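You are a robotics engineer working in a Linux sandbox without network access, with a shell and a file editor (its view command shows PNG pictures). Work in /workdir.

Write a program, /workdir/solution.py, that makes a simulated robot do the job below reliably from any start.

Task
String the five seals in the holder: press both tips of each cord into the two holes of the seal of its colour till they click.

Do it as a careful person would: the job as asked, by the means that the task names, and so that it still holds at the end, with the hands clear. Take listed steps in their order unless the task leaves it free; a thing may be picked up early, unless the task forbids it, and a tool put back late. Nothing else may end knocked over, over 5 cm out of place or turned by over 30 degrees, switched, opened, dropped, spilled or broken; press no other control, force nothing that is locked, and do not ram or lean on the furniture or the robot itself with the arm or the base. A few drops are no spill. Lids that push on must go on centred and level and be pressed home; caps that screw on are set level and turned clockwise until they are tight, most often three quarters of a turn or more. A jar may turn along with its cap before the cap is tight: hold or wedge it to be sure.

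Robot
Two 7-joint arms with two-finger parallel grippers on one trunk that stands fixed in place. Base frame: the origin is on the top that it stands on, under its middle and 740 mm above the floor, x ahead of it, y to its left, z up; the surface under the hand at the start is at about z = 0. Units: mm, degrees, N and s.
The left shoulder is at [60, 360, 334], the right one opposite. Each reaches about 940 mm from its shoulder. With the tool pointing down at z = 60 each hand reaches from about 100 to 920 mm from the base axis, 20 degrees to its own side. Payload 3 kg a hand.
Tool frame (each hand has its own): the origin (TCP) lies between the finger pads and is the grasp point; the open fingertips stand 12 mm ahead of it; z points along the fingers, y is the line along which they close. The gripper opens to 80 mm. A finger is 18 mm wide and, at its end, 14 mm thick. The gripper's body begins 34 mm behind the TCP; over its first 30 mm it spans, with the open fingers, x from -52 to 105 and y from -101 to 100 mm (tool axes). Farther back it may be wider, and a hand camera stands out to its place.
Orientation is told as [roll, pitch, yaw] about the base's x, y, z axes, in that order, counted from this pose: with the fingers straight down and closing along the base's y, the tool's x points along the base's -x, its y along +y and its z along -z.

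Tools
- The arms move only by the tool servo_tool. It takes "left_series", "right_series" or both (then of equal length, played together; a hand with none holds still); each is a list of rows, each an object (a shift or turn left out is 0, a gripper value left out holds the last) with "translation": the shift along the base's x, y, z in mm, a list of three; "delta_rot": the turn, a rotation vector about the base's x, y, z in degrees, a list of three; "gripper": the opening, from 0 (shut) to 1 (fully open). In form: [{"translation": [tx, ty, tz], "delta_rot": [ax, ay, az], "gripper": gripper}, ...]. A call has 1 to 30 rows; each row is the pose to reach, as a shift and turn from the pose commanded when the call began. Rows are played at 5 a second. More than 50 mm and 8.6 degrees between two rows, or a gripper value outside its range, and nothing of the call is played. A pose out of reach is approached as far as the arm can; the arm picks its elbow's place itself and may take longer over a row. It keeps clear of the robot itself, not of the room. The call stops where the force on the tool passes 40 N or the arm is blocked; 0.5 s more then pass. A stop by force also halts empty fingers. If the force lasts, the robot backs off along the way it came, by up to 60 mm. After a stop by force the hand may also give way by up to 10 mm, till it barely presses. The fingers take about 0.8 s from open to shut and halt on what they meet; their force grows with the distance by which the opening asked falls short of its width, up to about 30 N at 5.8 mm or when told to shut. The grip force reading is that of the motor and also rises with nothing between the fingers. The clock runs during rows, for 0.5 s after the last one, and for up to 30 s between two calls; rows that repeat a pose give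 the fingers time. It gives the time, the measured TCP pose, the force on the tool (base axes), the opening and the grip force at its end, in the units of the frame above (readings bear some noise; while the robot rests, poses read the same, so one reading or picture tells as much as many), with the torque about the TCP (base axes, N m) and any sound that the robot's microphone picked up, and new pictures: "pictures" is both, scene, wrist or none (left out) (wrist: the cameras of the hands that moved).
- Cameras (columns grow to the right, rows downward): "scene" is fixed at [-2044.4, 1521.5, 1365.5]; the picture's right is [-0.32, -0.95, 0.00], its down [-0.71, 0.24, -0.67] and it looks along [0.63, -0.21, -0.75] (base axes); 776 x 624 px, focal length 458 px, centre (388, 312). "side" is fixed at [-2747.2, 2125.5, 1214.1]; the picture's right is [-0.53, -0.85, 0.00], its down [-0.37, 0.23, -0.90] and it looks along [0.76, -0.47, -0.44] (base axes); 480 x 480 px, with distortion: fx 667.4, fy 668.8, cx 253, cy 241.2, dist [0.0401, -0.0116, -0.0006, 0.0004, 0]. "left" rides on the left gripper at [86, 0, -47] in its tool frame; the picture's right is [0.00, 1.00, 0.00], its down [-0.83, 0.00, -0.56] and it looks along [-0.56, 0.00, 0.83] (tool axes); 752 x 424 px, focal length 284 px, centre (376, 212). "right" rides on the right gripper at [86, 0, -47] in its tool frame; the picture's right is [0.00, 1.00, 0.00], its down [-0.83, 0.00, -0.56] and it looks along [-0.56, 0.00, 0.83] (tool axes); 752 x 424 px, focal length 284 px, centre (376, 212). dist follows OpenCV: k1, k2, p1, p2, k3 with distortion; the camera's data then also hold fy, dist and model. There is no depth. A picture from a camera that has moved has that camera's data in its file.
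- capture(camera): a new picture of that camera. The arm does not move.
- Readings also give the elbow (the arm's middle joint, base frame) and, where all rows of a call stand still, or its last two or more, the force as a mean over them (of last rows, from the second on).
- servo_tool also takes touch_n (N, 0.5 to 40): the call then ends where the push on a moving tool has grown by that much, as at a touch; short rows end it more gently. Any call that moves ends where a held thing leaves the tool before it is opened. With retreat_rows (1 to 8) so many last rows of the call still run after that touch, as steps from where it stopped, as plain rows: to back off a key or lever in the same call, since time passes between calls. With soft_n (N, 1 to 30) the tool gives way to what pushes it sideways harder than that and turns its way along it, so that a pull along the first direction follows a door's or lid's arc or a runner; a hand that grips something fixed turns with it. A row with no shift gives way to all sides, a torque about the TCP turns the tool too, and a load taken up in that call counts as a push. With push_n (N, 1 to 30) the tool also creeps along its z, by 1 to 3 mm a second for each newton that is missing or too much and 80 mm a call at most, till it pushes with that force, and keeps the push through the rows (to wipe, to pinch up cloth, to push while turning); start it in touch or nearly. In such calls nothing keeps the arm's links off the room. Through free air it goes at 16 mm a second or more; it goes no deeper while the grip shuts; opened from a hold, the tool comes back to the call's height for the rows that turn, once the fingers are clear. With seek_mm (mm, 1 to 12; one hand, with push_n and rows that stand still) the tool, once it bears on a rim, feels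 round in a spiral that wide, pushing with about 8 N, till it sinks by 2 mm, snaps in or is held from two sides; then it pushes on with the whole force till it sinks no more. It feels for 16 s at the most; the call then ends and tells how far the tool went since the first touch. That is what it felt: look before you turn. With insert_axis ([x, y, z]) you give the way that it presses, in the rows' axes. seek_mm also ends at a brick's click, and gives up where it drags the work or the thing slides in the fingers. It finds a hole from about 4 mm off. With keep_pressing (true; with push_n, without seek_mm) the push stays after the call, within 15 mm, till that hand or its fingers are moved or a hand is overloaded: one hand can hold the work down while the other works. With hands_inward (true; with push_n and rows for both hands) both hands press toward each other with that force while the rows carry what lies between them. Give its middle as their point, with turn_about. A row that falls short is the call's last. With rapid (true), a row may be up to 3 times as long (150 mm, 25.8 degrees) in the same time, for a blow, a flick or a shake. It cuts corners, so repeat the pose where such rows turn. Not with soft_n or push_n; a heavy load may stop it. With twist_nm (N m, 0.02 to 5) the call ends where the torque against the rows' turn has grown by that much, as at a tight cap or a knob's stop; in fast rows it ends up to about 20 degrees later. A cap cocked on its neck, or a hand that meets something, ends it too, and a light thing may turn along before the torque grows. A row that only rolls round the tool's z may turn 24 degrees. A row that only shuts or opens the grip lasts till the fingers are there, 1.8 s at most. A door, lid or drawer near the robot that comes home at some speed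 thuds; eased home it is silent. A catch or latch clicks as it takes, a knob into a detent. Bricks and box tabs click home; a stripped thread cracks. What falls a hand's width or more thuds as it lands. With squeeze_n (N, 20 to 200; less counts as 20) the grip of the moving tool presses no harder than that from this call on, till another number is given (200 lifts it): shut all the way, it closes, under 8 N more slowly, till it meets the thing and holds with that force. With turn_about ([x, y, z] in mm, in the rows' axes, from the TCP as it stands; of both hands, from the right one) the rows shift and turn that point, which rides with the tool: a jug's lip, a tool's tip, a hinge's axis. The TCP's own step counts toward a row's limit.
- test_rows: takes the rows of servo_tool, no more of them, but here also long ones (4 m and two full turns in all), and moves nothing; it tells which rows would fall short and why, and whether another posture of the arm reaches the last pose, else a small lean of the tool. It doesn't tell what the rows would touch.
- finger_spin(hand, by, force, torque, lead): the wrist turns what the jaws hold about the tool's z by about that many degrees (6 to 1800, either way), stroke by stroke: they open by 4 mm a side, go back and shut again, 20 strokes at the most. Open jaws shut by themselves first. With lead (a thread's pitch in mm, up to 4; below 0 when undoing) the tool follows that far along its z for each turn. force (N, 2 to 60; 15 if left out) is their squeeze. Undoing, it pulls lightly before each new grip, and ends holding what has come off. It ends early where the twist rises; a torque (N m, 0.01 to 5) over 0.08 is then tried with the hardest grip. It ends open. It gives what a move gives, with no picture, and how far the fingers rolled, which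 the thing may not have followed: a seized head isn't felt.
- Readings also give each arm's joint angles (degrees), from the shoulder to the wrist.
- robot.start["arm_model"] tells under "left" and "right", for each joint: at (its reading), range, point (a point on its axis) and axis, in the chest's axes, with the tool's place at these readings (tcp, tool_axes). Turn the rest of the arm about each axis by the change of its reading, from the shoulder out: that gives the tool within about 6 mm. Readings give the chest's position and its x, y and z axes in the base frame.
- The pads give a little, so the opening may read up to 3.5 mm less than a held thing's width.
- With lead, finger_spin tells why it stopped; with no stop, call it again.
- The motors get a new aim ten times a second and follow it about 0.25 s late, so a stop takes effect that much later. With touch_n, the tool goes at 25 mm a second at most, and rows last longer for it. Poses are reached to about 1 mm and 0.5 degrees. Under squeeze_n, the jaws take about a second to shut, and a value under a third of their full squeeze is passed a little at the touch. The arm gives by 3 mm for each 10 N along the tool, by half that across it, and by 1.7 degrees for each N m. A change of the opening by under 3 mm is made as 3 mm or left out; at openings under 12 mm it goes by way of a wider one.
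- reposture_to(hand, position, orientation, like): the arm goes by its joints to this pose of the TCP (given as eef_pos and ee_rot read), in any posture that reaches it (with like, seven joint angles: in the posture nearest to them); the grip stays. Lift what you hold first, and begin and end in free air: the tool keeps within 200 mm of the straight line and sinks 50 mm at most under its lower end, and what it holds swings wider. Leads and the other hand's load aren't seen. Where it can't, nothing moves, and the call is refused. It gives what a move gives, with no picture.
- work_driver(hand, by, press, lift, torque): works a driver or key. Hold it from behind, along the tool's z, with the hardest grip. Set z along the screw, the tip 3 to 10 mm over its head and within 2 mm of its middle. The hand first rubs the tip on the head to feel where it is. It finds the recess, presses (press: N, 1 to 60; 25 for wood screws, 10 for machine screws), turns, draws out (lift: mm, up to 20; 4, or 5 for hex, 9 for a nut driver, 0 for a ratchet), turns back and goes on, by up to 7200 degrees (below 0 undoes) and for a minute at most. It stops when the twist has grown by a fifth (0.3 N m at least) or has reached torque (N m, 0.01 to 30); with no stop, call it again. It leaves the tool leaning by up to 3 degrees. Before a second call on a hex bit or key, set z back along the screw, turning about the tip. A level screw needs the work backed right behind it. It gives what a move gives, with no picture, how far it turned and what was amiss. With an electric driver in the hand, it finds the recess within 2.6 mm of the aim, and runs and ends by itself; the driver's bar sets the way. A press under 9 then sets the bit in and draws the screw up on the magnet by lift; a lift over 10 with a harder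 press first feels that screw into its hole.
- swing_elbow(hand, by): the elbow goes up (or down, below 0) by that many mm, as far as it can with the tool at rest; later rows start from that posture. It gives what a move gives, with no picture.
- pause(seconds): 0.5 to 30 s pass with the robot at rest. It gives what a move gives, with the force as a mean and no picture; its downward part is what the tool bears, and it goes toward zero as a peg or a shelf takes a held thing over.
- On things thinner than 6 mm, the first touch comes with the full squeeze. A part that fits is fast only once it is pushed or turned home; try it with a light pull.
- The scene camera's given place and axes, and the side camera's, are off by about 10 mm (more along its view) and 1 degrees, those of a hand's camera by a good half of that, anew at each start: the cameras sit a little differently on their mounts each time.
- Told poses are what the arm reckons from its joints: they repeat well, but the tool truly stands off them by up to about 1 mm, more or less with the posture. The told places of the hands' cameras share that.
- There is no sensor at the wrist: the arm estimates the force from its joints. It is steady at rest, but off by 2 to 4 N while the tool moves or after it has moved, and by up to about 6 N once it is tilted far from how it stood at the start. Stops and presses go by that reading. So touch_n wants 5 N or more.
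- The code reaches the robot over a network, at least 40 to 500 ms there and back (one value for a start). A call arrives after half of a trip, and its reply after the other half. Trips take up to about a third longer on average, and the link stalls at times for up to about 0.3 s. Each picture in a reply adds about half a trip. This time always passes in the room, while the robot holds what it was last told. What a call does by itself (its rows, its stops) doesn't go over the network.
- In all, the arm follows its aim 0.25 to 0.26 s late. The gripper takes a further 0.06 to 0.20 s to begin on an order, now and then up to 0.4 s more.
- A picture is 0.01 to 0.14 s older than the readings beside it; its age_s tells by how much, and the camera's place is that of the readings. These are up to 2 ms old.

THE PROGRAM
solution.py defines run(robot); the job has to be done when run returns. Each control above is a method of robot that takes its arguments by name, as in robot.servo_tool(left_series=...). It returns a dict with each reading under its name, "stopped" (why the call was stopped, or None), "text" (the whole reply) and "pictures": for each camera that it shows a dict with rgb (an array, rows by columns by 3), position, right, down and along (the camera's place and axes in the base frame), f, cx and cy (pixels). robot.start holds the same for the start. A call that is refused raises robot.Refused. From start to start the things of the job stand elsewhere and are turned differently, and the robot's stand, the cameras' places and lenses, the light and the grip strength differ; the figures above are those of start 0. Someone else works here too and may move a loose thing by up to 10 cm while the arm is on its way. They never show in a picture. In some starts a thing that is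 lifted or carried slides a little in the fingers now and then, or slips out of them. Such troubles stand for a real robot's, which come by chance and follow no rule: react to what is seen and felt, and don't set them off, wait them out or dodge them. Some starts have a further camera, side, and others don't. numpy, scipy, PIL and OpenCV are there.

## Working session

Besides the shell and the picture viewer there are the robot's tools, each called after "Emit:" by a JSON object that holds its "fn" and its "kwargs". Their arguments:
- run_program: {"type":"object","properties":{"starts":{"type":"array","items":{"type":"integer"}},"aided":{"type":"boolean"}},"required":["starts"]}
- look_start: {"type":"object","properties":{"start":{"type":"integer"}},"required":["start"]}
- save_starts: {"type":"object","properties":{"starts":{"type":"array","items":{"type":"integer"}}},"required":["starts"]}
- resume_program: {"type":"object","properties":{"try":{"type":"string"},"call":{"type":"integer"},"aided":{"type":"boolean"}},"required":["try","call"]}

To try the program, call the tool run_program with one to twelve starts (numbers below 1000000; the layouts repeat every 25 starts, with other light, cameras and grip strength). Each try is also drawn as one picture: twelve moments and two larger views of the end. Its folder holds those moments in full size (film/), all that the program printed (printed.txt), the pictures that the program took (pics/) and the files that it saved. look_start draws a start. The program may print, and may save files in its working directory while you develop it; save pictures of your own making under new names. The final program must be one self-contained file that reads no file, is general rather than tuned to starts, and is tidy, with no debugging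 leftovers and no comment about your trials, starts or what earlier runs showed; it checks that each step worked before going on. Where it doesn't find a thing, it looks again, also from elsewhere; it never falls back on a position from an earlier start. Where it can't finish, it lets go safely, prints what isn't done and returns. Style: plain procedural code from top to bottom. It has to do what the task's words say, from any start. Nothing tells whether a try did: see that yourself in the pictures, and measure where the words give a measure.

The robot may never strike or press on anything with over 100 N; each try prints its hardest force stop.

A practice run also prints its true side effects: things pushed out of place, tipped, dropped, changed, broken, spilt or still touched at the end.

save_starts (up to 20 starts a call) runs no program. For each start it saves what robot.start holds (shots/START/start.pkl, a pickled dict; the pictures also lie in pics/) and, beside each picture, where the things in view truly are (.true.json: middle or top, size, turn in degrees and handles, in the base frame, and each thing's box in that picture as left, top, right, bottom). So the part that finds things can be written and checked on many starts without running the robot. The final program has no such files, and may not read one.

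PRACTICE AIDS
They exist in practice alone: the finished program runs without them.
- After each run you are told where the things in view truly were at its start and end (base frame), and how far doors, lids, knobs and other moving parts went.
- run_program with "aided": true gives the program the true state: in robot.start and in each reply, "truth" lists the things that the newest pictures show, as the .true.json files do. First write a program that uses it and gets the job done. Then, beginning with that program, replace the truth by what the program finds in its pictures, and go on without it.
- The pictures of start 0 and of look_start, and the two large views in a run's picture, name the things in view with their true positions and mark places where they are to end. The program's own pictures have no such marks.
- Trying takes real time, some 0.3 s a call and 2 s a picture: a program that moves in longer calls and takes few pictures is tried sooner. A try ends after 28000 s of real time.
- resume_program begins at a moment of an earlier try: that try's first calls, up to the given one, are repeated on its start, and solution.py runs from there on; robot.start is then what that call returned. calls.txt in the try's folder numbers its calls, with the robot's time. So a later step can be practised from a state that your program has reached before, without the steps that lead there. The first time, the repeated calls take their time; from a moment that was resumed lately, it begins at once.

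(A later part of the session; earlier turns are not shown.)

```bash
cd /workdir && ls -la . src dev && wc -l src/*.py && cat src/10_head.py src/20_kin.py
```

```text
.:
total 104
drwxr-xr-x  9 agent agent  4096 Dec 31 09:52 .
drwxr-xr-x 22 root  root   4096 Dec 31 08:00 ..
drwxr-xr-x  2 agent agent  4096 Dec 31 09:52 __pycache__
drwxr-xr-x  2 agent agent  4096 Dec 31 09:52 dev
drwxr-xr-x  2 agent agent  4096 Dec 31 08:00 pics
drwxr-xr-x 25 agent agent  4096 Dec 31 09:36 runs
drwxr-xr-x 27 agent agent  4096 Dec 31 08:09 shots
-rw-r--r--  1 agent agent 67805 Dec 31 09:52 solution.py
drwxr-xr-x  2 agent agent  4096 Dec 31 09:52 src
drwxr-xr-x  3 agent agent  4096 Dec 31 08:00 start0

dev:
total 168
drwxr-xr-x 2 agent agent  4096 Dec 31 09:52 .
drwxr-xr-x 9 agent agent  4096 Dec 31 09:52 ..
-rw-r--r-- 1 agent agent  1759 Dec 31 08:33 base.py
-rwxr-xr-x 1 agent agent   200 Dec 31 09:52 build.sh
-rw-r--r-- 1 agent agent  2656 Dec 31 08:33 col.py
-rw-r--r-- 1 agent agent  1831 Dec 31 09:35 data.py
-rw-r--r-- 1 agent agent  1429 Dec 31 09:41 ds.py
-rw-r--r-- 1 agent agent  1927 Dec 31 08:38 exp.py
-rw-r--r-- 1 agent agent  1346 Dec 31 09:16 fake.py
-rw-r--r-- 1 agent agent  2937 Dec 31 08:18 kin.py
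-rw-r--r-- 1 agent agent   746 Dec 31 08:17 mont.py
-rw-r--r-- 1 agent agent  6196 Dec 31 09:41 mounts_cam.pkl
-rw-r--r-- 1 agent agent  6100 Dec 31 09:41 mounts_eef.pkl
-rw-r--r-- 1 agent agent  2538 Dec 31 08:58 probe.py
-rw-r--r-- 1 agent agent 98380 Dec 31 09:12 starts.pkl
-rw-r--r-- 1 agent agent  2157 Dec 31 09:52 wrap.py

src:
total 88
drwxr-xr-x 2 agent agent 4096 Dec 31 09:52 .
drwxr-xr-x 9 agent agent 4096 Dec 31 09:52 ..
-rw-r--r-- 1 agent agent 3878 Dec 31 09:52 10_head.py
-rw-r--r-- 1 agent agent 9366 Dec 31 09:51 20_kin.py
-rw-r--r-- 1 agent agent 7896 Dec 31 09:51 30_motion.py
-rw-r--r-- 1 agent agent 6330 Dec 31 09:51 40_camera.py
-rw-r--r-- 1 agent agent 8326 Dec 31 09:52 45_tips.py
-rw-r--r-- 1 agent agent 8078 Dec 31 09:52 50_survey.py
-rw-r--r-- 1 agent agent 9865 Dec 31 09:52 60_plan.py
-rw-r--r-- 1 agent agent 8542 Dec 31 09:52 70_act.py
-rw-r--r-- 1 agent agent 3367 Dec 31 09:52 80_run.py
   95 src/10_head.py
  190 src/20_kin.py
  182 src/30_motion.py
  138 src/40_camera.py
  163 src/45_tips.py
  159 src/50_survey.py
  186 src/60_plan.py
  176 src/70_act.py
   67 src/80_run.py
 1356 total
"""Strings five loop seals: both tips of each cord go into the seal of its colour.

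A tip lies on the bench but goes in upright.  So it is taken with the hand leaning
one way and pressed home with the hand leaning the other way.  A tip that cannot be
taken like that is first laid down where it can.  Units are mm, degrees and N.
"""
from itertools import islice
from types import SimpleNamespace

import cv2
import numpy as np
from scipy.optimize import least_squares
from scipy.spatial.transform import Rotation

HANDS = ('right', 'left')
SIDE = {'left': 1, 'right': -1}
OTHER = {'left': 'right', 'right': 'left'}
COLOURS = ('red', 'gold', 'blue', 'green', 'white')
UP = np.array([0.0, 0.0, 1.0])

# The arms.
LIMITS = np.array([[-164, 164], [-99, 99], [-164, 164], [6, 174], [-164, 164], [-33, 179], [-209, 119]], float)
UPPER_ARM, FOREARM, ELBOW_OFFSET, WRIST_OFFSET, WRIST_TO_TCP = 316.0, 384.0, 82.5, 88.0, 207.0
FINGERS_DOWN = np.diag([-1.0, 1.0, -1.0])
CAMERA_PLACE, CAMERA_GAZE = np.array([86.0, 0.0, -47.0]), np.array([-0.45, 0.0, 0.89])
CAMERA_AXES = np.array([[0.0, -0.8269, -0.5623], [1.0, 0.0, 0.0], [0.0, -0.5623, 0.8269]])
MOUNT_SPREAD = np.array([5, 5, 5, 0.7, 0.7, 0.7, 0.4])
FINGER_OUTLINE = [[(10, -1, 13.5), (10, 15, 13.5), (10, -1, -7), (10, 16, -7)],
                  [(12, 6, -4), (12, 17, -4), (13, 12, -40), (13, 36, -40), (13, 31, -18)]]
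PARKED = np.array([40.0, -8.0, -58.0, 138.0, 0.0, 45.0, -20.0])
READY = np.array([55.0, -10.0, 0.0, 135.0, 0.0, 55.0, -45.0])

# The things of the job.  Places along a tip count from its middle toward the pin.
BARREL_RADIUS, PIN_RADIUS, CORD_RADIUS = 4.0, 1.8, 1.2
TIP_TAIL, TIP_TAPER, TIP_SHOULDER, TIP_END = -14.5, -8.5, 5.5, 14.5
TINTS = {'red': (0.69, 0.15, 0.16), 'gold': (0.53, 0.37, 0.10), 'blue': (0.16, 0.26, 0.58),
         'green': (0.17, 0.57, 0.26), 'white': (0.35, 0.33, 0.32)}
BARREL_PROFILE = [(TIP_TAIL, 1.8), (TIP_TAPER, BARREL_RADIUS), (TIP_SHOULDER, BARREL_RADIUS)]
PIN_PROFILE = [(TIP_SHOULDER, PIN_RADIUS), (11.5, PIN_RADIUS), (TIP_END, 0.7)]
CORD_LENGTH, PIN_DEPTH = 235.0, 9.0
SEAL_TOP, SEAL_HALF, SEAL_PITCH, HOLE_OFFSET = 54.0, (5.5, 18.0), 80.0, 10.5
HOLDER_HALF = (23.0, 200.0, 15.0)
CHART_WIDTH, CHART_HEIGHT, CHART_LEAN = 300.0, 205.0, 30.0
MAP_MIDDLE, MAP_HALF = np.array([220.0, 0.0]), np.array([260.0, 380.0])

# How the work is done.
NARROW, WIDE = 15.0, 28.0
PRESS_GRIP = SimpleNamespace(lean=45, flip=0, skew=0, at=-7.3)
CARRY_GRIPS = [SimpleNamespace(lean=lean, flip=flip, skew=skew, at=-2.0)
               for lean in (0, 20, 40, -15) for flip in (0, 180) for skew in (0, 25, -25, 50, -50)]
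PICK_LIFT = 45.0 * UP
SLACK_SPAN = 170.0
MOST_STEPS, MOST_SETBACKS = 70, 9
CALIBRATION_VIEWS = [(180, 34, 350, 0), (100, 20, 210, -30), (-170, 0, 220, 60), (-90, 42, 210, -30),
                     (-130, 25, 260, 0), (135, 25, 260, 0), (180, 20, 300, 0)]
SURVEY_VIEWS = [(-70, 0, 180, 34, 340), (30, 0, 180, 40, 330), (-100, -130, -150, 30, 240), (-100, 130, 150, 30, 240)]


class Setback(Exception):
    """A step did not work out; the caller looks again and tries anew."""


# ---------------------------------------------------------------- geometry

def unit(v):
    v = np.asarray(v, float)
    return v / np.maximum(np.linalg.norm(v, axis=-1, keepdims=True), 1e-9)


def rot(vector):
    return Rotation.from_rotvec(np.radians(vector)).as_matrix()


def rotvec(matrix):
    return np.degrees(Rotation.from_matrix(matrix).as_rotvec())


def heading(azimuth):
    a = np.radians(azimuth)
    return np.stack([np.cos(a), np.sin(a), 0 * a], -1)


def azimuth_of(v):
    return np.degrees(np.arctan2(v[1], v[0]))


def wrapped(angle):
    return (angle + 180.0) % 360.0 - 180.0


def leaning(azimuth, lean):
    """Tool axes with the camera on the side of azimuth and the fingers leaning toward it."""
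    return rot([0, 0, azimuth + 180.0]) @ rot([0, lean, 0]) @ FINGERS_DOWN


# ---------------------------------------------------------------- kinematics

def shoulder(hand):
    return np.array([60.0, 360.0 * SIDE[hand], 334.0])


def turned(axes, about, angle):
    """A stack of frames, each turned about one of its own axes (radians)."""
    i, j = (about + 1) % 3, (about + 2) % 3
    c, s = np.cos(angle)[:, None], np.sin(angle)[:, None]
    out = axes.copy()
    out[:, :, i] = c * axes[:, :, i] + s * axes[:, :, j]
    out[:, :, j] = c * axes[:, :, j] - s * axes[:, :, i]
    return out


def link_frames(hand, q):
    """Origin and axes of the seven links for a stack of postures; the last is the tool."""
    a = np.radians(np.atleast_2d(q))
    mirror = -SIDE[hand]
    top = np.tile(shoulder(hand), (len(a), 1))
    r1 = turned(np.tile(np.eye(3), (len(a), 1, 1)), 2, mirror * a[:, 0])
    r2 = turned(r1, 1, a[:, 1])
    r3 = turned(r2, 2, mirror * a[:, 2])
    elbow = top + r3 @ [ELBOW_OFFSET, 0, UPPER_ARM]
    r4 = turned(r3, 1, a[:, 3])
    wrist = elbow + r4 @ [-ELBOW_OFFSET, 0, FOREARM]
    r5 = turned(r4, 2, mirror * a[:, 4])
    r6 = turned(r5, 1, a[:, 5])
    tcp = wrist + r6 @ [-WRIST_OFFSET, 0, WRIST_TO_TCP]
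    r7 = turned(r6, 2, mirror * a[:, 6])
    return [(top, r1), (top, r2), (elbow, r3), (elbow, r4), (wrist, r5), (wrist, r6), (tcp, r7)]


def tool_pose(hand, q):
    place, axes = link_frames(hand, q)[-1]
    return place[0], axes[0]


def joint_room(q):
    return np.minimum(q - LIMITS[:, 0], LIMITS[:, 1] - q)


def postures(hand, place, axes, step=3.0):
    """The elbow-up postures that reach a tool pose, in closed form for a range of last joint angles."""
    mirror = -SIDE[hand]
    q7 = np.radians(np.arange(LIMITS[6, 0] + 4, LIMITS[6, 1] - 4, step))
    r6 = turned(np.tile(axes, (len(q7), 1, 1)), 2, -mirror * q7)
    span = place - r6 @ [-WRIST_OFFSET, 0, WRIST_TO_TCP] - shoulder(hand)
    a, b = np.hypot(UPPER_ARM, ELBOW_OFFSET), np.hypot(FOREARM, ELBOW_OFFSET)
    span6 = np.einsum('nij,ni->nj', r6, span)
    with np.errstate(invalid='ignore', divide='ignore'):
        q4 = (np.arccos(((span ** 2).sum(1) - a * a - b * b) / (2 * a * b))
              + np.arctan2(ELBOW_OFFSET, UPPER_ARM) + np.arctan2(ELBOW_OFFSET, FOREARM))
        along = ELBOW_OFFSET * np.sin(q4) + UPPER_ARM * np.cos(q4) + FOREARM
        spread = np.arccos(along / np.hypot(span6[:, 0], span6[:, 2]))
    found = []
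    for wrist_way in (1, -1):
        q6 = (np.arctan2(-span6[:, 0], span6[:, 2]) + wrist_way * spread + 1.5) % (2 * np.pi) - 1.5
        r5 = turned(r6, 1, -q6)
        span5 = np.einsum('nij,ni->nj', r5, span)
        q5 = np.arctan2(span5[:, 1], -span5[:, 0])
        r3 = turned(turned(r5, 2, -q5), 1, -q4)
        for s in (1, -1):
            q1 = np.arctan2(s * r3[:, 1, 2], s * r3[:, 0, 2])
            q2 = s * np.arccos(np.clip(r3[:, 2, 2], -1, 1))
            q3 = np.arctan2(s * r3[:, 2, 1], -s * r3[:, 2, 0])
            found.append(np.degrees(np.stack([mirror * q1, q2, mirror * q3, q4, mirror * q5, q6, q7], 1)))
    q = np.concatenate(found)
    return q[(joint_room(q) >= 4).all(1) & (np.abs(q[:, 2]) < 95) & (q[:, 0] > -45) & (np.abs(q[:, 1]) < 75)]


def shifted(hand, q, shift):
    """The postures that a stack of postures ends in when the tool is shifted without turning."""
    start, facing = link_frames(hand, q)[-1]
    for share in (0.25, 0.5, 0.75, 1, 1):
        frames = link_frames(hand, q)
        place, axes = frames[-1]
        spins = np.stack([a[:, :, 1] if k % 2 else -SIDE[hand] * a[:, :, 2] for k, (_, a) in enumerate(frames)], 1)
        levers = place[:, None] - np.stack([frames[k][0] for k in (0, 0, 0, 3, 4, 4, 6)], 1)
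        effect = np.dstack([np.cross(spins, levers), 200 * spins])
        error = np.hstack([start + share * shift - place, 100 * np.cross(axes, facing, axis=1).sum(2)])
        pull = np.linalg.solve(effect.transpose(0, 2, 1) @ effect + 25 * np.eye(6), error[..., None])
        q = q + np.degrees(effect @ pull)[..., 0]
    return q


# ---------------------------------------------------------------- clearances

def arm_balls(opening):
    """Balls (link, x, y, z, radius) that cover an arm, its hand, its camera and its fingers."""
    finger = opening / 2 + 7
    balls = [(1, 0, 80, 0, 60), (1, 0, 30, 70, 60), (1, 0, 0, 160, 60),
             (2, -82, 0, -85, 60), (2, 0, 55, 0, 58), (3, 0, -55, 0, 58), (3, 0, 0, 0, 58), (3, -82, 0, 75, 60),
             (4, 0, 0, -235, 62), (4, 0, 45, -180, 52), (4, 0, 80, -130, 38), (4, 0, 90, -90, 36),
             (4, 0, 95, -50, 38), (4, 0, 45, 0, 52), (4, 0, 82, 0, 52),
             (5, 0, 0, 0, 52), (5, -45, 0, -5, 50), (5, -85, 0, 10, 50), (5, -86, 0, -38, 50), (5, -88, 0, 60, 48),
             (6, 0, 50, -130, 27), (6, 0, 70, -127, 23), (6, 0, -65, -118, 12), (6, 0, -93, -112, 14),
             (6, 0, 0, -95, 33), (6, 26, 0, -120, 22), (6, -26, 0, -120, 22),
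             (6, 91, 0, -59, 22), (6, 65, 0, -78, 12), (6, 45, 0, -85, 12)]
    balls += [(6, 0, y, z, 22) for y in (-83, -55, -28, 0, 28, 55, 83) for z in (-85, -52)]
    balls += [(6, -41, y, z, 15) for y in (-8, 8) for z in (-56, -76)]
    balls += [(6, 0, s * (finger + y), z, r) for s in (1, -1) for y, z, r in ((0, 2, 12), (8, -20, 14))]
    return np.array(balls, float)


def box(centre, half, axes=np.eye(3)):
    return np.asarray(centre, float), np.asarray(axes, float), np.asarray(half, float), 0.0


def rod(a, b, radius):
    """A capsule, told as a box without width that has a rounded skin."""
    a, b = np.asarray(a, float), np.asarray(b, float)
    z = unit(b - a)
    x = unit(np.cross(z, [0.31, 0.77, 0.55]))
    return (a + b) / 2, np.stack([x, np.cross(z, x), z], 1), np.array([0, 0, np.linalg.norm(b - a) / 2]), radius


def distance_to(solids, points):
    """Signed distance from each point to the nearest of some solids."""
    flat = np.ascontiguousarray(points.reshape(-1, 3).T, np.float32)
    nearest = np.full(flat.shape[1], 1e4, np.float32)
    for centre, axes, half, skin in solids:
        d = np.abs(np.float32(axes.T) @ flat - np.float32(centre @ axes)[:, None]) - np.float32(half)[:, None]
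        out = np.maximum(d, 0)
        gap = np.sqrt((out * out).sum(0)) + np.minimum(d.max(0), 0) - np.float32(skin)
        np.minimum(nearest, gap, out=nearest)
    return nearest.reshape(points.shape[:-1]).astype(float)


def base_solids(hand):
    x, y, z = shoulder(hand)
    return [rod([x, y, 0], [x, y, 70], 102), rod([x, y, 0], [x, y, z], 62), box([x - 70, y, 60], [85, 98, 60])]


def mast_solids():
    return [rod([0, 0, 100], [-160, 0, 900], 30), rod([0, 0, -10], [0, 0, 20], 54), box([-14, 0, 96], [86, 25, 6])]


def bench_solids():
    """The bench top, the walls, and the room left for the stores at the back of the bench."""
    return [box([300, 0, -100], [2000, 2000, 100]), box([740, 0, 500], [100, 2000, 1000]),
            box([300, -880, 500], [2000, 100, 1000]),
            box([545, 600, 0], [105, 230, 110]), box([545, -600, 0], [100, 240, 175])]


def chart_solids(foot, azimuth, half_width):
    """A board that leans back from the middle of its lower edge, and the stand behind it."""
    flat = rot([0, 0, azimuth])
    board = flat @ rot([0, CHART_LEAN, 0])
    return [box(foot + board @ [8, 0, CHART_HEIGHT / 2], [10, half_width, CHART_HEIGHT / 2 + 2], board),
            box(foot + flat @ [125, 0, 90], [25, half_width, 90], flat)]


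def idle_arm_solids(hand, q):
    frames = [(place[0], axes[0]) for place, axes in link_frames(hand, q)]
    parts = [(0, (0, -80, 0), (0, 80, 0), 60), (0, (0, 0, -120), (0, -70, -20), 60), (1, (0, 60, 30), (0, 0, 230), 66),
             (2, (0, -60, 0), (0, 60, 0), 66), (3, (0, 0, 0), (-82, 0, 90), 70), (4, (0, 0, -260), (0, 70, 0), 74),
             (5, (0, 0, 0), (-88, 0, -20), 68), (6, (0, 0, -220), (0, 0, -40), 60), (6, (0, -70, -80), (0, 70, -80), 62),
             (6, (0, 0, -80), (91, 0, -59), 30)]
    return [rod(frames[k][0] + frames[k][1] @ a, frames[k][0] + frames[k][1] @ b, r) for k, a, b, r in parts]


def surroundings(job, hand, other_posture=PARKED):
    """All that one arm has to keep clear of, apart from itself."""
    other = OTHER[hand]
    return (bench_solids() + mast_solids() + base_solids(other) + idle_arm_solids(other, other_posture)
            + [solid for solids in job.things.values() for solid in solids])


def clearances(hand, q, solids, opening):
    """For a stack of postures, how far each ball of the arm is from the solids and from the arm's own links."""
    balls = arm_balls(opening)
    frames = link_frames(hand, q)
    link, radius = balls[:, 0].astype(int), balls[:, 4]
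    centres = np.concatenate([frames[k][0][:, None] + balls[link == k, 1:4] @ frames[k][1].transpose(0, 2, 1)
                              for k in range(1, 7)], 1)
    gap = distance_to(solids, centres)
    gap[:, link >= 4] = np.minimum(gap[:, link >= 4], distance_to(base_solids(hand), centres[:, link >= 4]))
    own = [(0, link >= 4, SHOULDER_SOLIDS), (4, link == 6, FOREARM_SOLIDS)]
    for k, chosen, parts in own:
        local = (centres[:, chosen] - frames[k][0][:, None]) @ frames[k][1]
        gap[:, chosen] = np.minimum(gap[:, chosen], distance_to(parts, local))
    return gap - radius


SHOULDER_SOLIDS = [rod((0, -80, 0), (0, 80, 0), 60), rod((0, 0, -120), (0, -70, -20), 60)]
FOREARM_SOLIDS = [rod((0, 0, 0), (0, 80, 0), 48), rod((0, 85, 0), (0, 70, -200), 36)]
```

```bash
cd /workdir && cat src/30_motion.py src/40_camera.py
```

```text
# ---------------------------------------------------------------- planning a way

def shortfalls(way, q, slack):
    """By how much each posture of a stack misses each demand of a way; slack widens the demands."""
    gap = clearances(way.hand, q, way.solids, way.opening)
    place = link_frames(way.hand, q)[-1][0]
    return np.hstack([way.gap + slack * way.more_gap - gap,
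                      3 * (way.room + 3 * slack - joint_room(q)),
                      way.fence(place) - way.outside + 6 * slack])


def is_clear(way, a, b, grace=0):
    q = np.linspace(a, b, int(np.abs(b - a).max() / 1.5) + 2)
    return shortfalls(way, q, 0).max() <= grace


def relaxed(way, q):
    """Bends a chain of postures away from whatever is too near, and keeps it short."""
    n = len(q) - 2
    chain = np.kron(2 * np.eye(n) - np.eye(n, k=1) - np.eye(n, k=-1), np.eye(7))
    nudges = np.vstack([np.zeros(7), 0.3 * np.eye(7)])
    for _ in range(40):
        miss = shortfalls(way, (q[1:-1, None] + nudges).reshape(-1, 7), 1).reshape(n, 8, -1)
        slope = (miss[:, 1:] - miss[:, :1]) / 0.3 * (miss[:, :1] > 0)
        stiffness = chain + 0.3 * np.eye(7 * n)
        for i in range(n):
            stiffness[7 * i:7 * i + 7, 7 * i:7 * i + 7] += 0.5 * slope[i] @ slope[i].T
        pull = 2 * q[1:-1] - q[:-2] - q[2:] + 0.5 * np.einsum('njk,nk->nj', slope, miss[:, 0])
        step = -np.linalg.solve(stiffness, pull.ravel()).reshape(n, 7)
        q[1:-1] += step * min(0.7, 8 / (np.abs(step).max() + 1e-9))
        if np.abs(step).max() < 0.4:
            break
    return q


def is_one_move(way, a, b):
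    """Whether the arm may go from a to b by its joints in one call."""
    place = link_frames(way.hand, np.linspace(a, b, 12))[-1][0]
    bulge = np.linalg.norm(place - np.linspace(place[0], place[-1], 12), axis=1).max()
    dip = min(place[0, 2], place[-1, 2]) - place[:, 2].min()
    return np.abs(b - a).max() <= way.stride and bulge < 110 and dip < 30 and is_clear(way, a, b)


def fewest_moves(way, q):
    stops, i = [], 0
    while i < len(q) - 1:
        i = next((j for j in range(len(q) - 1, i, -1) if is_one_move(way, q[i], q[j])), None)
        if i is None:
            return None
        stops.append(q[i])
    return stops


def new_way(hand, ends, solids, opening, fence, stride):
    """The demands on a way between two postures.  fence(places) tells how far places are out of bounds."""
    gap = clearances(hand, ends, solids, opening).min(0)
    return SimpleNamespace(hand=hand, solids=solids, opening=opening, fence=fence, stride=stride,
                           gap=np.minimum(gap - 2, 14.0), more_gap=np.clip(gap - 10, 5, 14),
                           room=np.minimum(joint_room(ends).min(0) - 0.1, 3.0),
                           outside=np.maximum(fence(link_frames(hand, ends)[-1][0]).max(0) + 4, 0))


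def plan_way(way, start, goal):
    """The postures to stop at from start to goal."""
    dice = np.random.default_rng(0)
    middle = (start + goal) / 2
    for attempt in range(8):
        via = middle if attempt < 2 else np.append(READY[:6], middle[6]) + (attempt > 2) * dice.normal(0, 22, 7)
        legs = [np.linspace(a, b, int(np.abs(b - a).max() / 11) + 3) for a, b in ((start, via), (via, goal))]
        q = np.vstack([legs[0], legs[1][1:]])
        if attempt > 0 or shortfalls(way, q[2:-2], 1).max(initial=0) > 6:
            q = relaxed(way, q)
        stops = fewest_moves(way, q)
        if stops:
            return stops
    raise Setback('there is no clear way to the next posture')


# ---------------------------------------------------------------- moving

def note(job, reply):
    job.now.update(reply)
    return reply


def joints(job, hand):
    return np.array(job.now[hand + '_joint angles'], float)


def pose(job, hand):
    turn = Rotation.from_euler('xyz', job.now[hand + '_ee_rot'], degrees=True).as_matrix()
    return np.array(job.now[hand + '_eef_pos'], float), turn @ FINGERS_DOWN


def play(job, hand, rows, **options):
    return note(job, job.robot.servo_tool(**{hand + '_series': rows}, **options))


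def glide(job, hand, place, axes=None, stride=12.0, **options):
    """Moves the tool in a straight line, by stride mm a row."""
    here, facing = pose(job, hand)
    shift, turn = place - here, np.zeros(3) if axes is None else rotvec(axes @ facing.T)
    n = int(np.clip(np.ceil(max(np.linalg.norm(shift) / stride, np.linalg.norm(turn) / 6)), 1, 30))
    rows = [{'translation': (shift * k / n).tolist(), 'delta_rot': (turn * k / n).tolist()} for k in range(1, n + 1)]
    return play(job, hand, rows, **options)


def glide_freely(job, hand, place, axes=None, stride=12.0):
    reply = glide(job, hand, place, axes, stride)
    if reply['stopped'] or np.linalg.norm(pose(job, hand)[0] - place) > 4:
        raise Setback('the hand fell short of its aim')


def set_fingers(job, hand, opening):
    return play(job, hand, [{'gripper': opening / 80}])


def swing_to(job, hand, q):
    place, axes = tool_pose(hand, q)
    angles = Rotation.from_matrix(axes @ FINGERS_DOWN).as_euler('xyz', degrees=True)
    try:
        reply = note(job, job.robot.reposture_to(hand=hand, position=place.tolist(), orientation=angles.tolist(),
                                                 like=q.tolist()))
    except job.robot.Refused:
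        raise Setback('the arm found no way to its next posture') from None
    if reply['stopped']:
        raise Setback('the arm was stopped on its way')


def off_the_bench(place):
    return 75.0 - place[:, 2:]


def travel(job, hand, goal, fence=off_the_bench, stride=120.0):
    """Takes an arm to a posture through free air, and plans anew where it strays from the way."""
    solids = surroundings(job, hand, joints(job, OTHER[hand]))
    stops = []
    for _ in range(25):
        q = joints(job, hand)
        way = new_way(hand, np.array([q, goal]), solids, job.now[hand + '_opening'], fence, stride)
        if not stops or not is_clear(way, q, stops[0], 3):
            stops = plan_way(way, q, goal)
        swing_to(job, hand, stops.pop(0))
        if not stops:
            return
    raise Setback('the arm does not keep to its way')


def best_posture(hand, place, axes, solids, opening, near, least_gap=15.0):
    """A posture for a tool pose that has room to move and lies near another one, or None."""
    q = postures(hand, place, axes)
    if not len(q):
        return None
    gap = clearances(hand, q, solids, opening).min(1)
    merit = np.minimum(gap, 30) + np.minimum(joint_room(q).min(1), 15) - 0.15 * np.linalg.norm(q - near, axis=1)
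    best = np.argmax(merit - 1000 * (gap < least_gap))
    return q[best] if gap[best] >= least_gap else None


def view_pose(target, azimuth, lean, distance):
    """The tool pose whose camera sees a target in the middle of the part of its picture that the fingers leave."""
    axes = leaning(azimuth, lean)
    return np.asarray(target, float) - axes @ (CAMERA_PLACE + distance * CAMERA_GAZE), axes


def reach(job, hand, place, axes, opening, lift, least_gap=4.0):
    """How an arm best hovers at lift from a tool pose so that it can glide there, or None."""
    solids = surroundings(job, hand)
    high = postures(hand, place + lift, axes)
    if not len(high):
        return None
    low = shifted(hand, high, -lift)
    gap = np.minimum(clearances(hand, high, solids, opening) - 3, clearances(hand, low, solids, opening))[:, :-4]
    room = np.minimum(joint_room(high), joint_room(low)).min(1)
    merit = (np.minimum(gap.min(1), 15) + 0.5 * np.minimum(gap[:, :15].min(1), 40) + np.minimum(room, 15)
             - 0.04 * np.linalg.norm(high - READY, axis=1) - 1000 * ((gap.min(1) < least_gap) | (room < 4)))
    best = merit.argmax()
    if merit[best] < -500:
        return None
    return SimpleNamespace(hand=hand, place=place, axes=axes, opening=opening, lift=lift, hover=high[best], merit=merit[best])


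# ---------------------------------------------------------------- pictures

def new_shot(picture, place, axes, opening, mount):
    """A picture in colours that count from the bench's grey, with the tool pose that it was taken from."""
    rgb = np.asarray(picture['rgb'], np.float32)
    sample = rgb[::4, ::4].reshape(-1, 3) + 1
    light = sample.mean(1, keepdims=True)
    rgb = rgb / (np.median(sample / light, 0) * np.median(light))
    return SimpleNamespace(rgb=rgb, place=place, axes=axes, mount=mount, opening=opening,
                           f=picture['f'], middle=np.array([picture['cx'], picture['cy']]) - 0.5)


def look(job, hand):
    note(job, job.robot.pause(seconds=0.5))
    picture = job.robot.capture(camera=hand)['pictures'][hand]
    return new_shot(picture, *pose(job, hand), job.now[hand + '_opening'], job.mount[hand])


def camera_of(shot):
    """Place and axes of a shot's camera; mount holds the shift and turn by which it sits off its told place."""
    eye = shot.place + shot.axes @ (CAMERA_PLACE + shot.mount[:3])
    return eye, shot.axes @ CAMERA_AXES @ rot(shot.mount[3:])


def pixels_of(shot, points):
    eye, axes = camera_of(shot)
    local = (points - eye) @ axes
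    return shot.middle + shot.f * local[..., :2] / np.maximum(local[..., 2:], 1e-3)


def rays_of(shot, pixels):
    eye, axes = camera_of(shot)
    flat = (pixels - shot.middle) / shot.f
    return eye, unit(np.concatenate([flat, np.ones_like(flat[..., :1])], -1) @ axes.T)


def in_sight(shot):
    """The mask of the pixels that the fingers do not cover."""
    mask = np.ones(shot.rgb.shape[:2], np.uint8)
    for side in (1, -1):
        for part in FINGER_OUTLINE:
            corners = np.array([(x, side * (shot.opening / 2 + y), z) for half, y, z in part for x in (-half, half)])
            pixels = pixels_of(shot, shot.place + corners @ shot.axes.T)
            cv2.fillConvexPoly(mask, cv2.convexHull(np.int32(np.round(pixels))), 0)
    return mask


def level_grid(middle, half, height, step):
    x, y = (np.arange(-h, h + step / 2, step) + m for m, h in zip(middle[:2], half))
    return np.stack(np.broadcast_arrays(x[:, None], y[None, :], float(height)), -1)


def sampled(shot, picture, points):
    """The values of a picture, or of a map made from it, at a grid of points in the room."""
    pixels = np.float32(np.clip(pixels_of(shot, points), -9, 9999))
    return cv2.remap(picture, pixels[..., 0], pixels[..., 1], cv2.INTER_LINEAR)


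def disc(radius, step, hollow=-9.0):
    n = int(radius / step) + 1
    r = step * np.hypot(*np.mgrid[-n:n + 1, -n:n + 1])
    weight = np.clip((radius - r) / step + 0.5, 0, 1) * np.clip((r - hollow) / step + 0.5, 0, 1)
    return np.float32(weight / weight.sum())


def peaks(score, least, apart):
    top = (score >= cv2.dilate(score, np.ones((2 * apart + 1,) * 2))) & (score > least)
    found = np.argwhere(top)
    return found[np.argsort(-score[top])]


# ---------------------------------------------------------------- seals

def holes_in(shot, middle, half):
    """The dark round spots at the height of the seals' tops within some area."""
    step = 0.5
    grid = level_grid(middle, half, SEAL_TOP, step)
    value = sampled(shot, shot.rgb * in_sight(shot)[..., None], grid).max(2)
    inner = cv2.filter2D(value, -1, disc(1.6, step))
    soft = cv2.GaussianBlur(value, (0, 0), 1.2)
    around = np.min([np.roll(soft, np.int32(np.round(heading(a)[:2] * 4.1 / step)), (0, 1)) for a in range(0, 360, 30)], 0)
    depth = cv2.GaussianBlur(cv2.filter2D(value, -1, disc(3.8, step, 2.6)) - cv2.filter2D(value, -1, disc(2.6, step)), (0, 0), 1)
    holes = []
    for i, j in peaks(np.float32(depth * (around > 1.2 * inner + 0.08)), 0.05, 6)[:60]:
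        patch = depth[i - 1:i + 2, j - 1:j + 2]
        if patch.shape == (3, 3):
            slip = [(p[2] - p[0]) / max(4 * p[1] - 2 * p[0] - 2 * p[2], 1e-6) for p in (patch[:, 1], patch[1])]
            holes.append(grid[i, j] + step * np.append(np.clip(slip, -1, 1), 0))
    return holes


def colour_name(rgb):
    tint = rgb / rgb.sum()
    return min(COLOURS, key=lambda colour: np.linalg.norm(tint - TINTS[colour]))


def seals_in(shot, middle, half):
    """The seals that show both their holes, each as the two holes' places, by colour."""
    holes = holes_in(shot, middle, half)
    best = {}
    for a in holes:
        for b in holes:
            if b[1] - a[1] > HOLE_OFFSET and abs(np.linalg.norm(b - a) / (2 * HOLE_OFFSET) - 1) < 0.12:
                across = np.cross(UP, unit(b - a))
                between = np.array([[a + t * (b - a) + s * across for t in (0.25, 0.4, 0.5, 0.6, 0.75)] for s in (-2, 0, 2)])
                beside = np.array([[(a + b) / 2 + s * across for s in (-10, 10)]])
                top, off = sampled(shot, shot.rgb, between).reshape(-1, 3), sampled(shot, shot.rgb, beside)
                value = top.max(1)
                flaw = value.std() / value.mean() + 0.3 * off.max(2).min() / value.mean()
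                colour = colour_name(top.mean(0))
                if flaw < best.get(colour, (0.3,))[0]:
                    best[colour] = flaw, np.array([a, b])
    return {colour: pair for colour, (_, pair) in best.items()}


def fit_mount(shots, sightings):
    """Finds how a camera sits on its hand from the holes seen in differently turned shots; gives the holes."""
    mount = shots[0].mount
    colours = [colour for colour in COLOURS if any(colour in seen for seen in sightings)]
    first = [np.median([seen[colour] for seen in sightings if colour in seen], 0) for colour in colours]
    marks = [(shot, colours.index(colour), pixels_of(shot, pair))
             for shot, seen in zip(shots, sightings) for colour, pair in seen.items()]

    def holes_of(x):
        return np.dstack([x[7:].reshape(-1, 2, 2), np.full((len(colours), 2), SEAL_TOP + x[6])])

    def misfit(x):
        mount[:] = x[:6]
        holes = holes_of(x)
        return np.concatenate([x[:7] / MOUNT_SPREAD] + [(pixels_of(shot, holes[k]) - seen).ravel() / 0.6 for shot, k, seen in marks])

    x = np.concatenate([mount, [0], np.array(first)[..., :2].ravel()])
    for loss in ('soft_l1', 'cauchy'):
        x = least_squares(misfit, x, loss=loss, f_scale=3).x
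    error = np.abs(misfit(x)[7:]).reshape(-1, 4).max(1) * 0.6
    return dict(zip(colours, holes_of(x))), error
```

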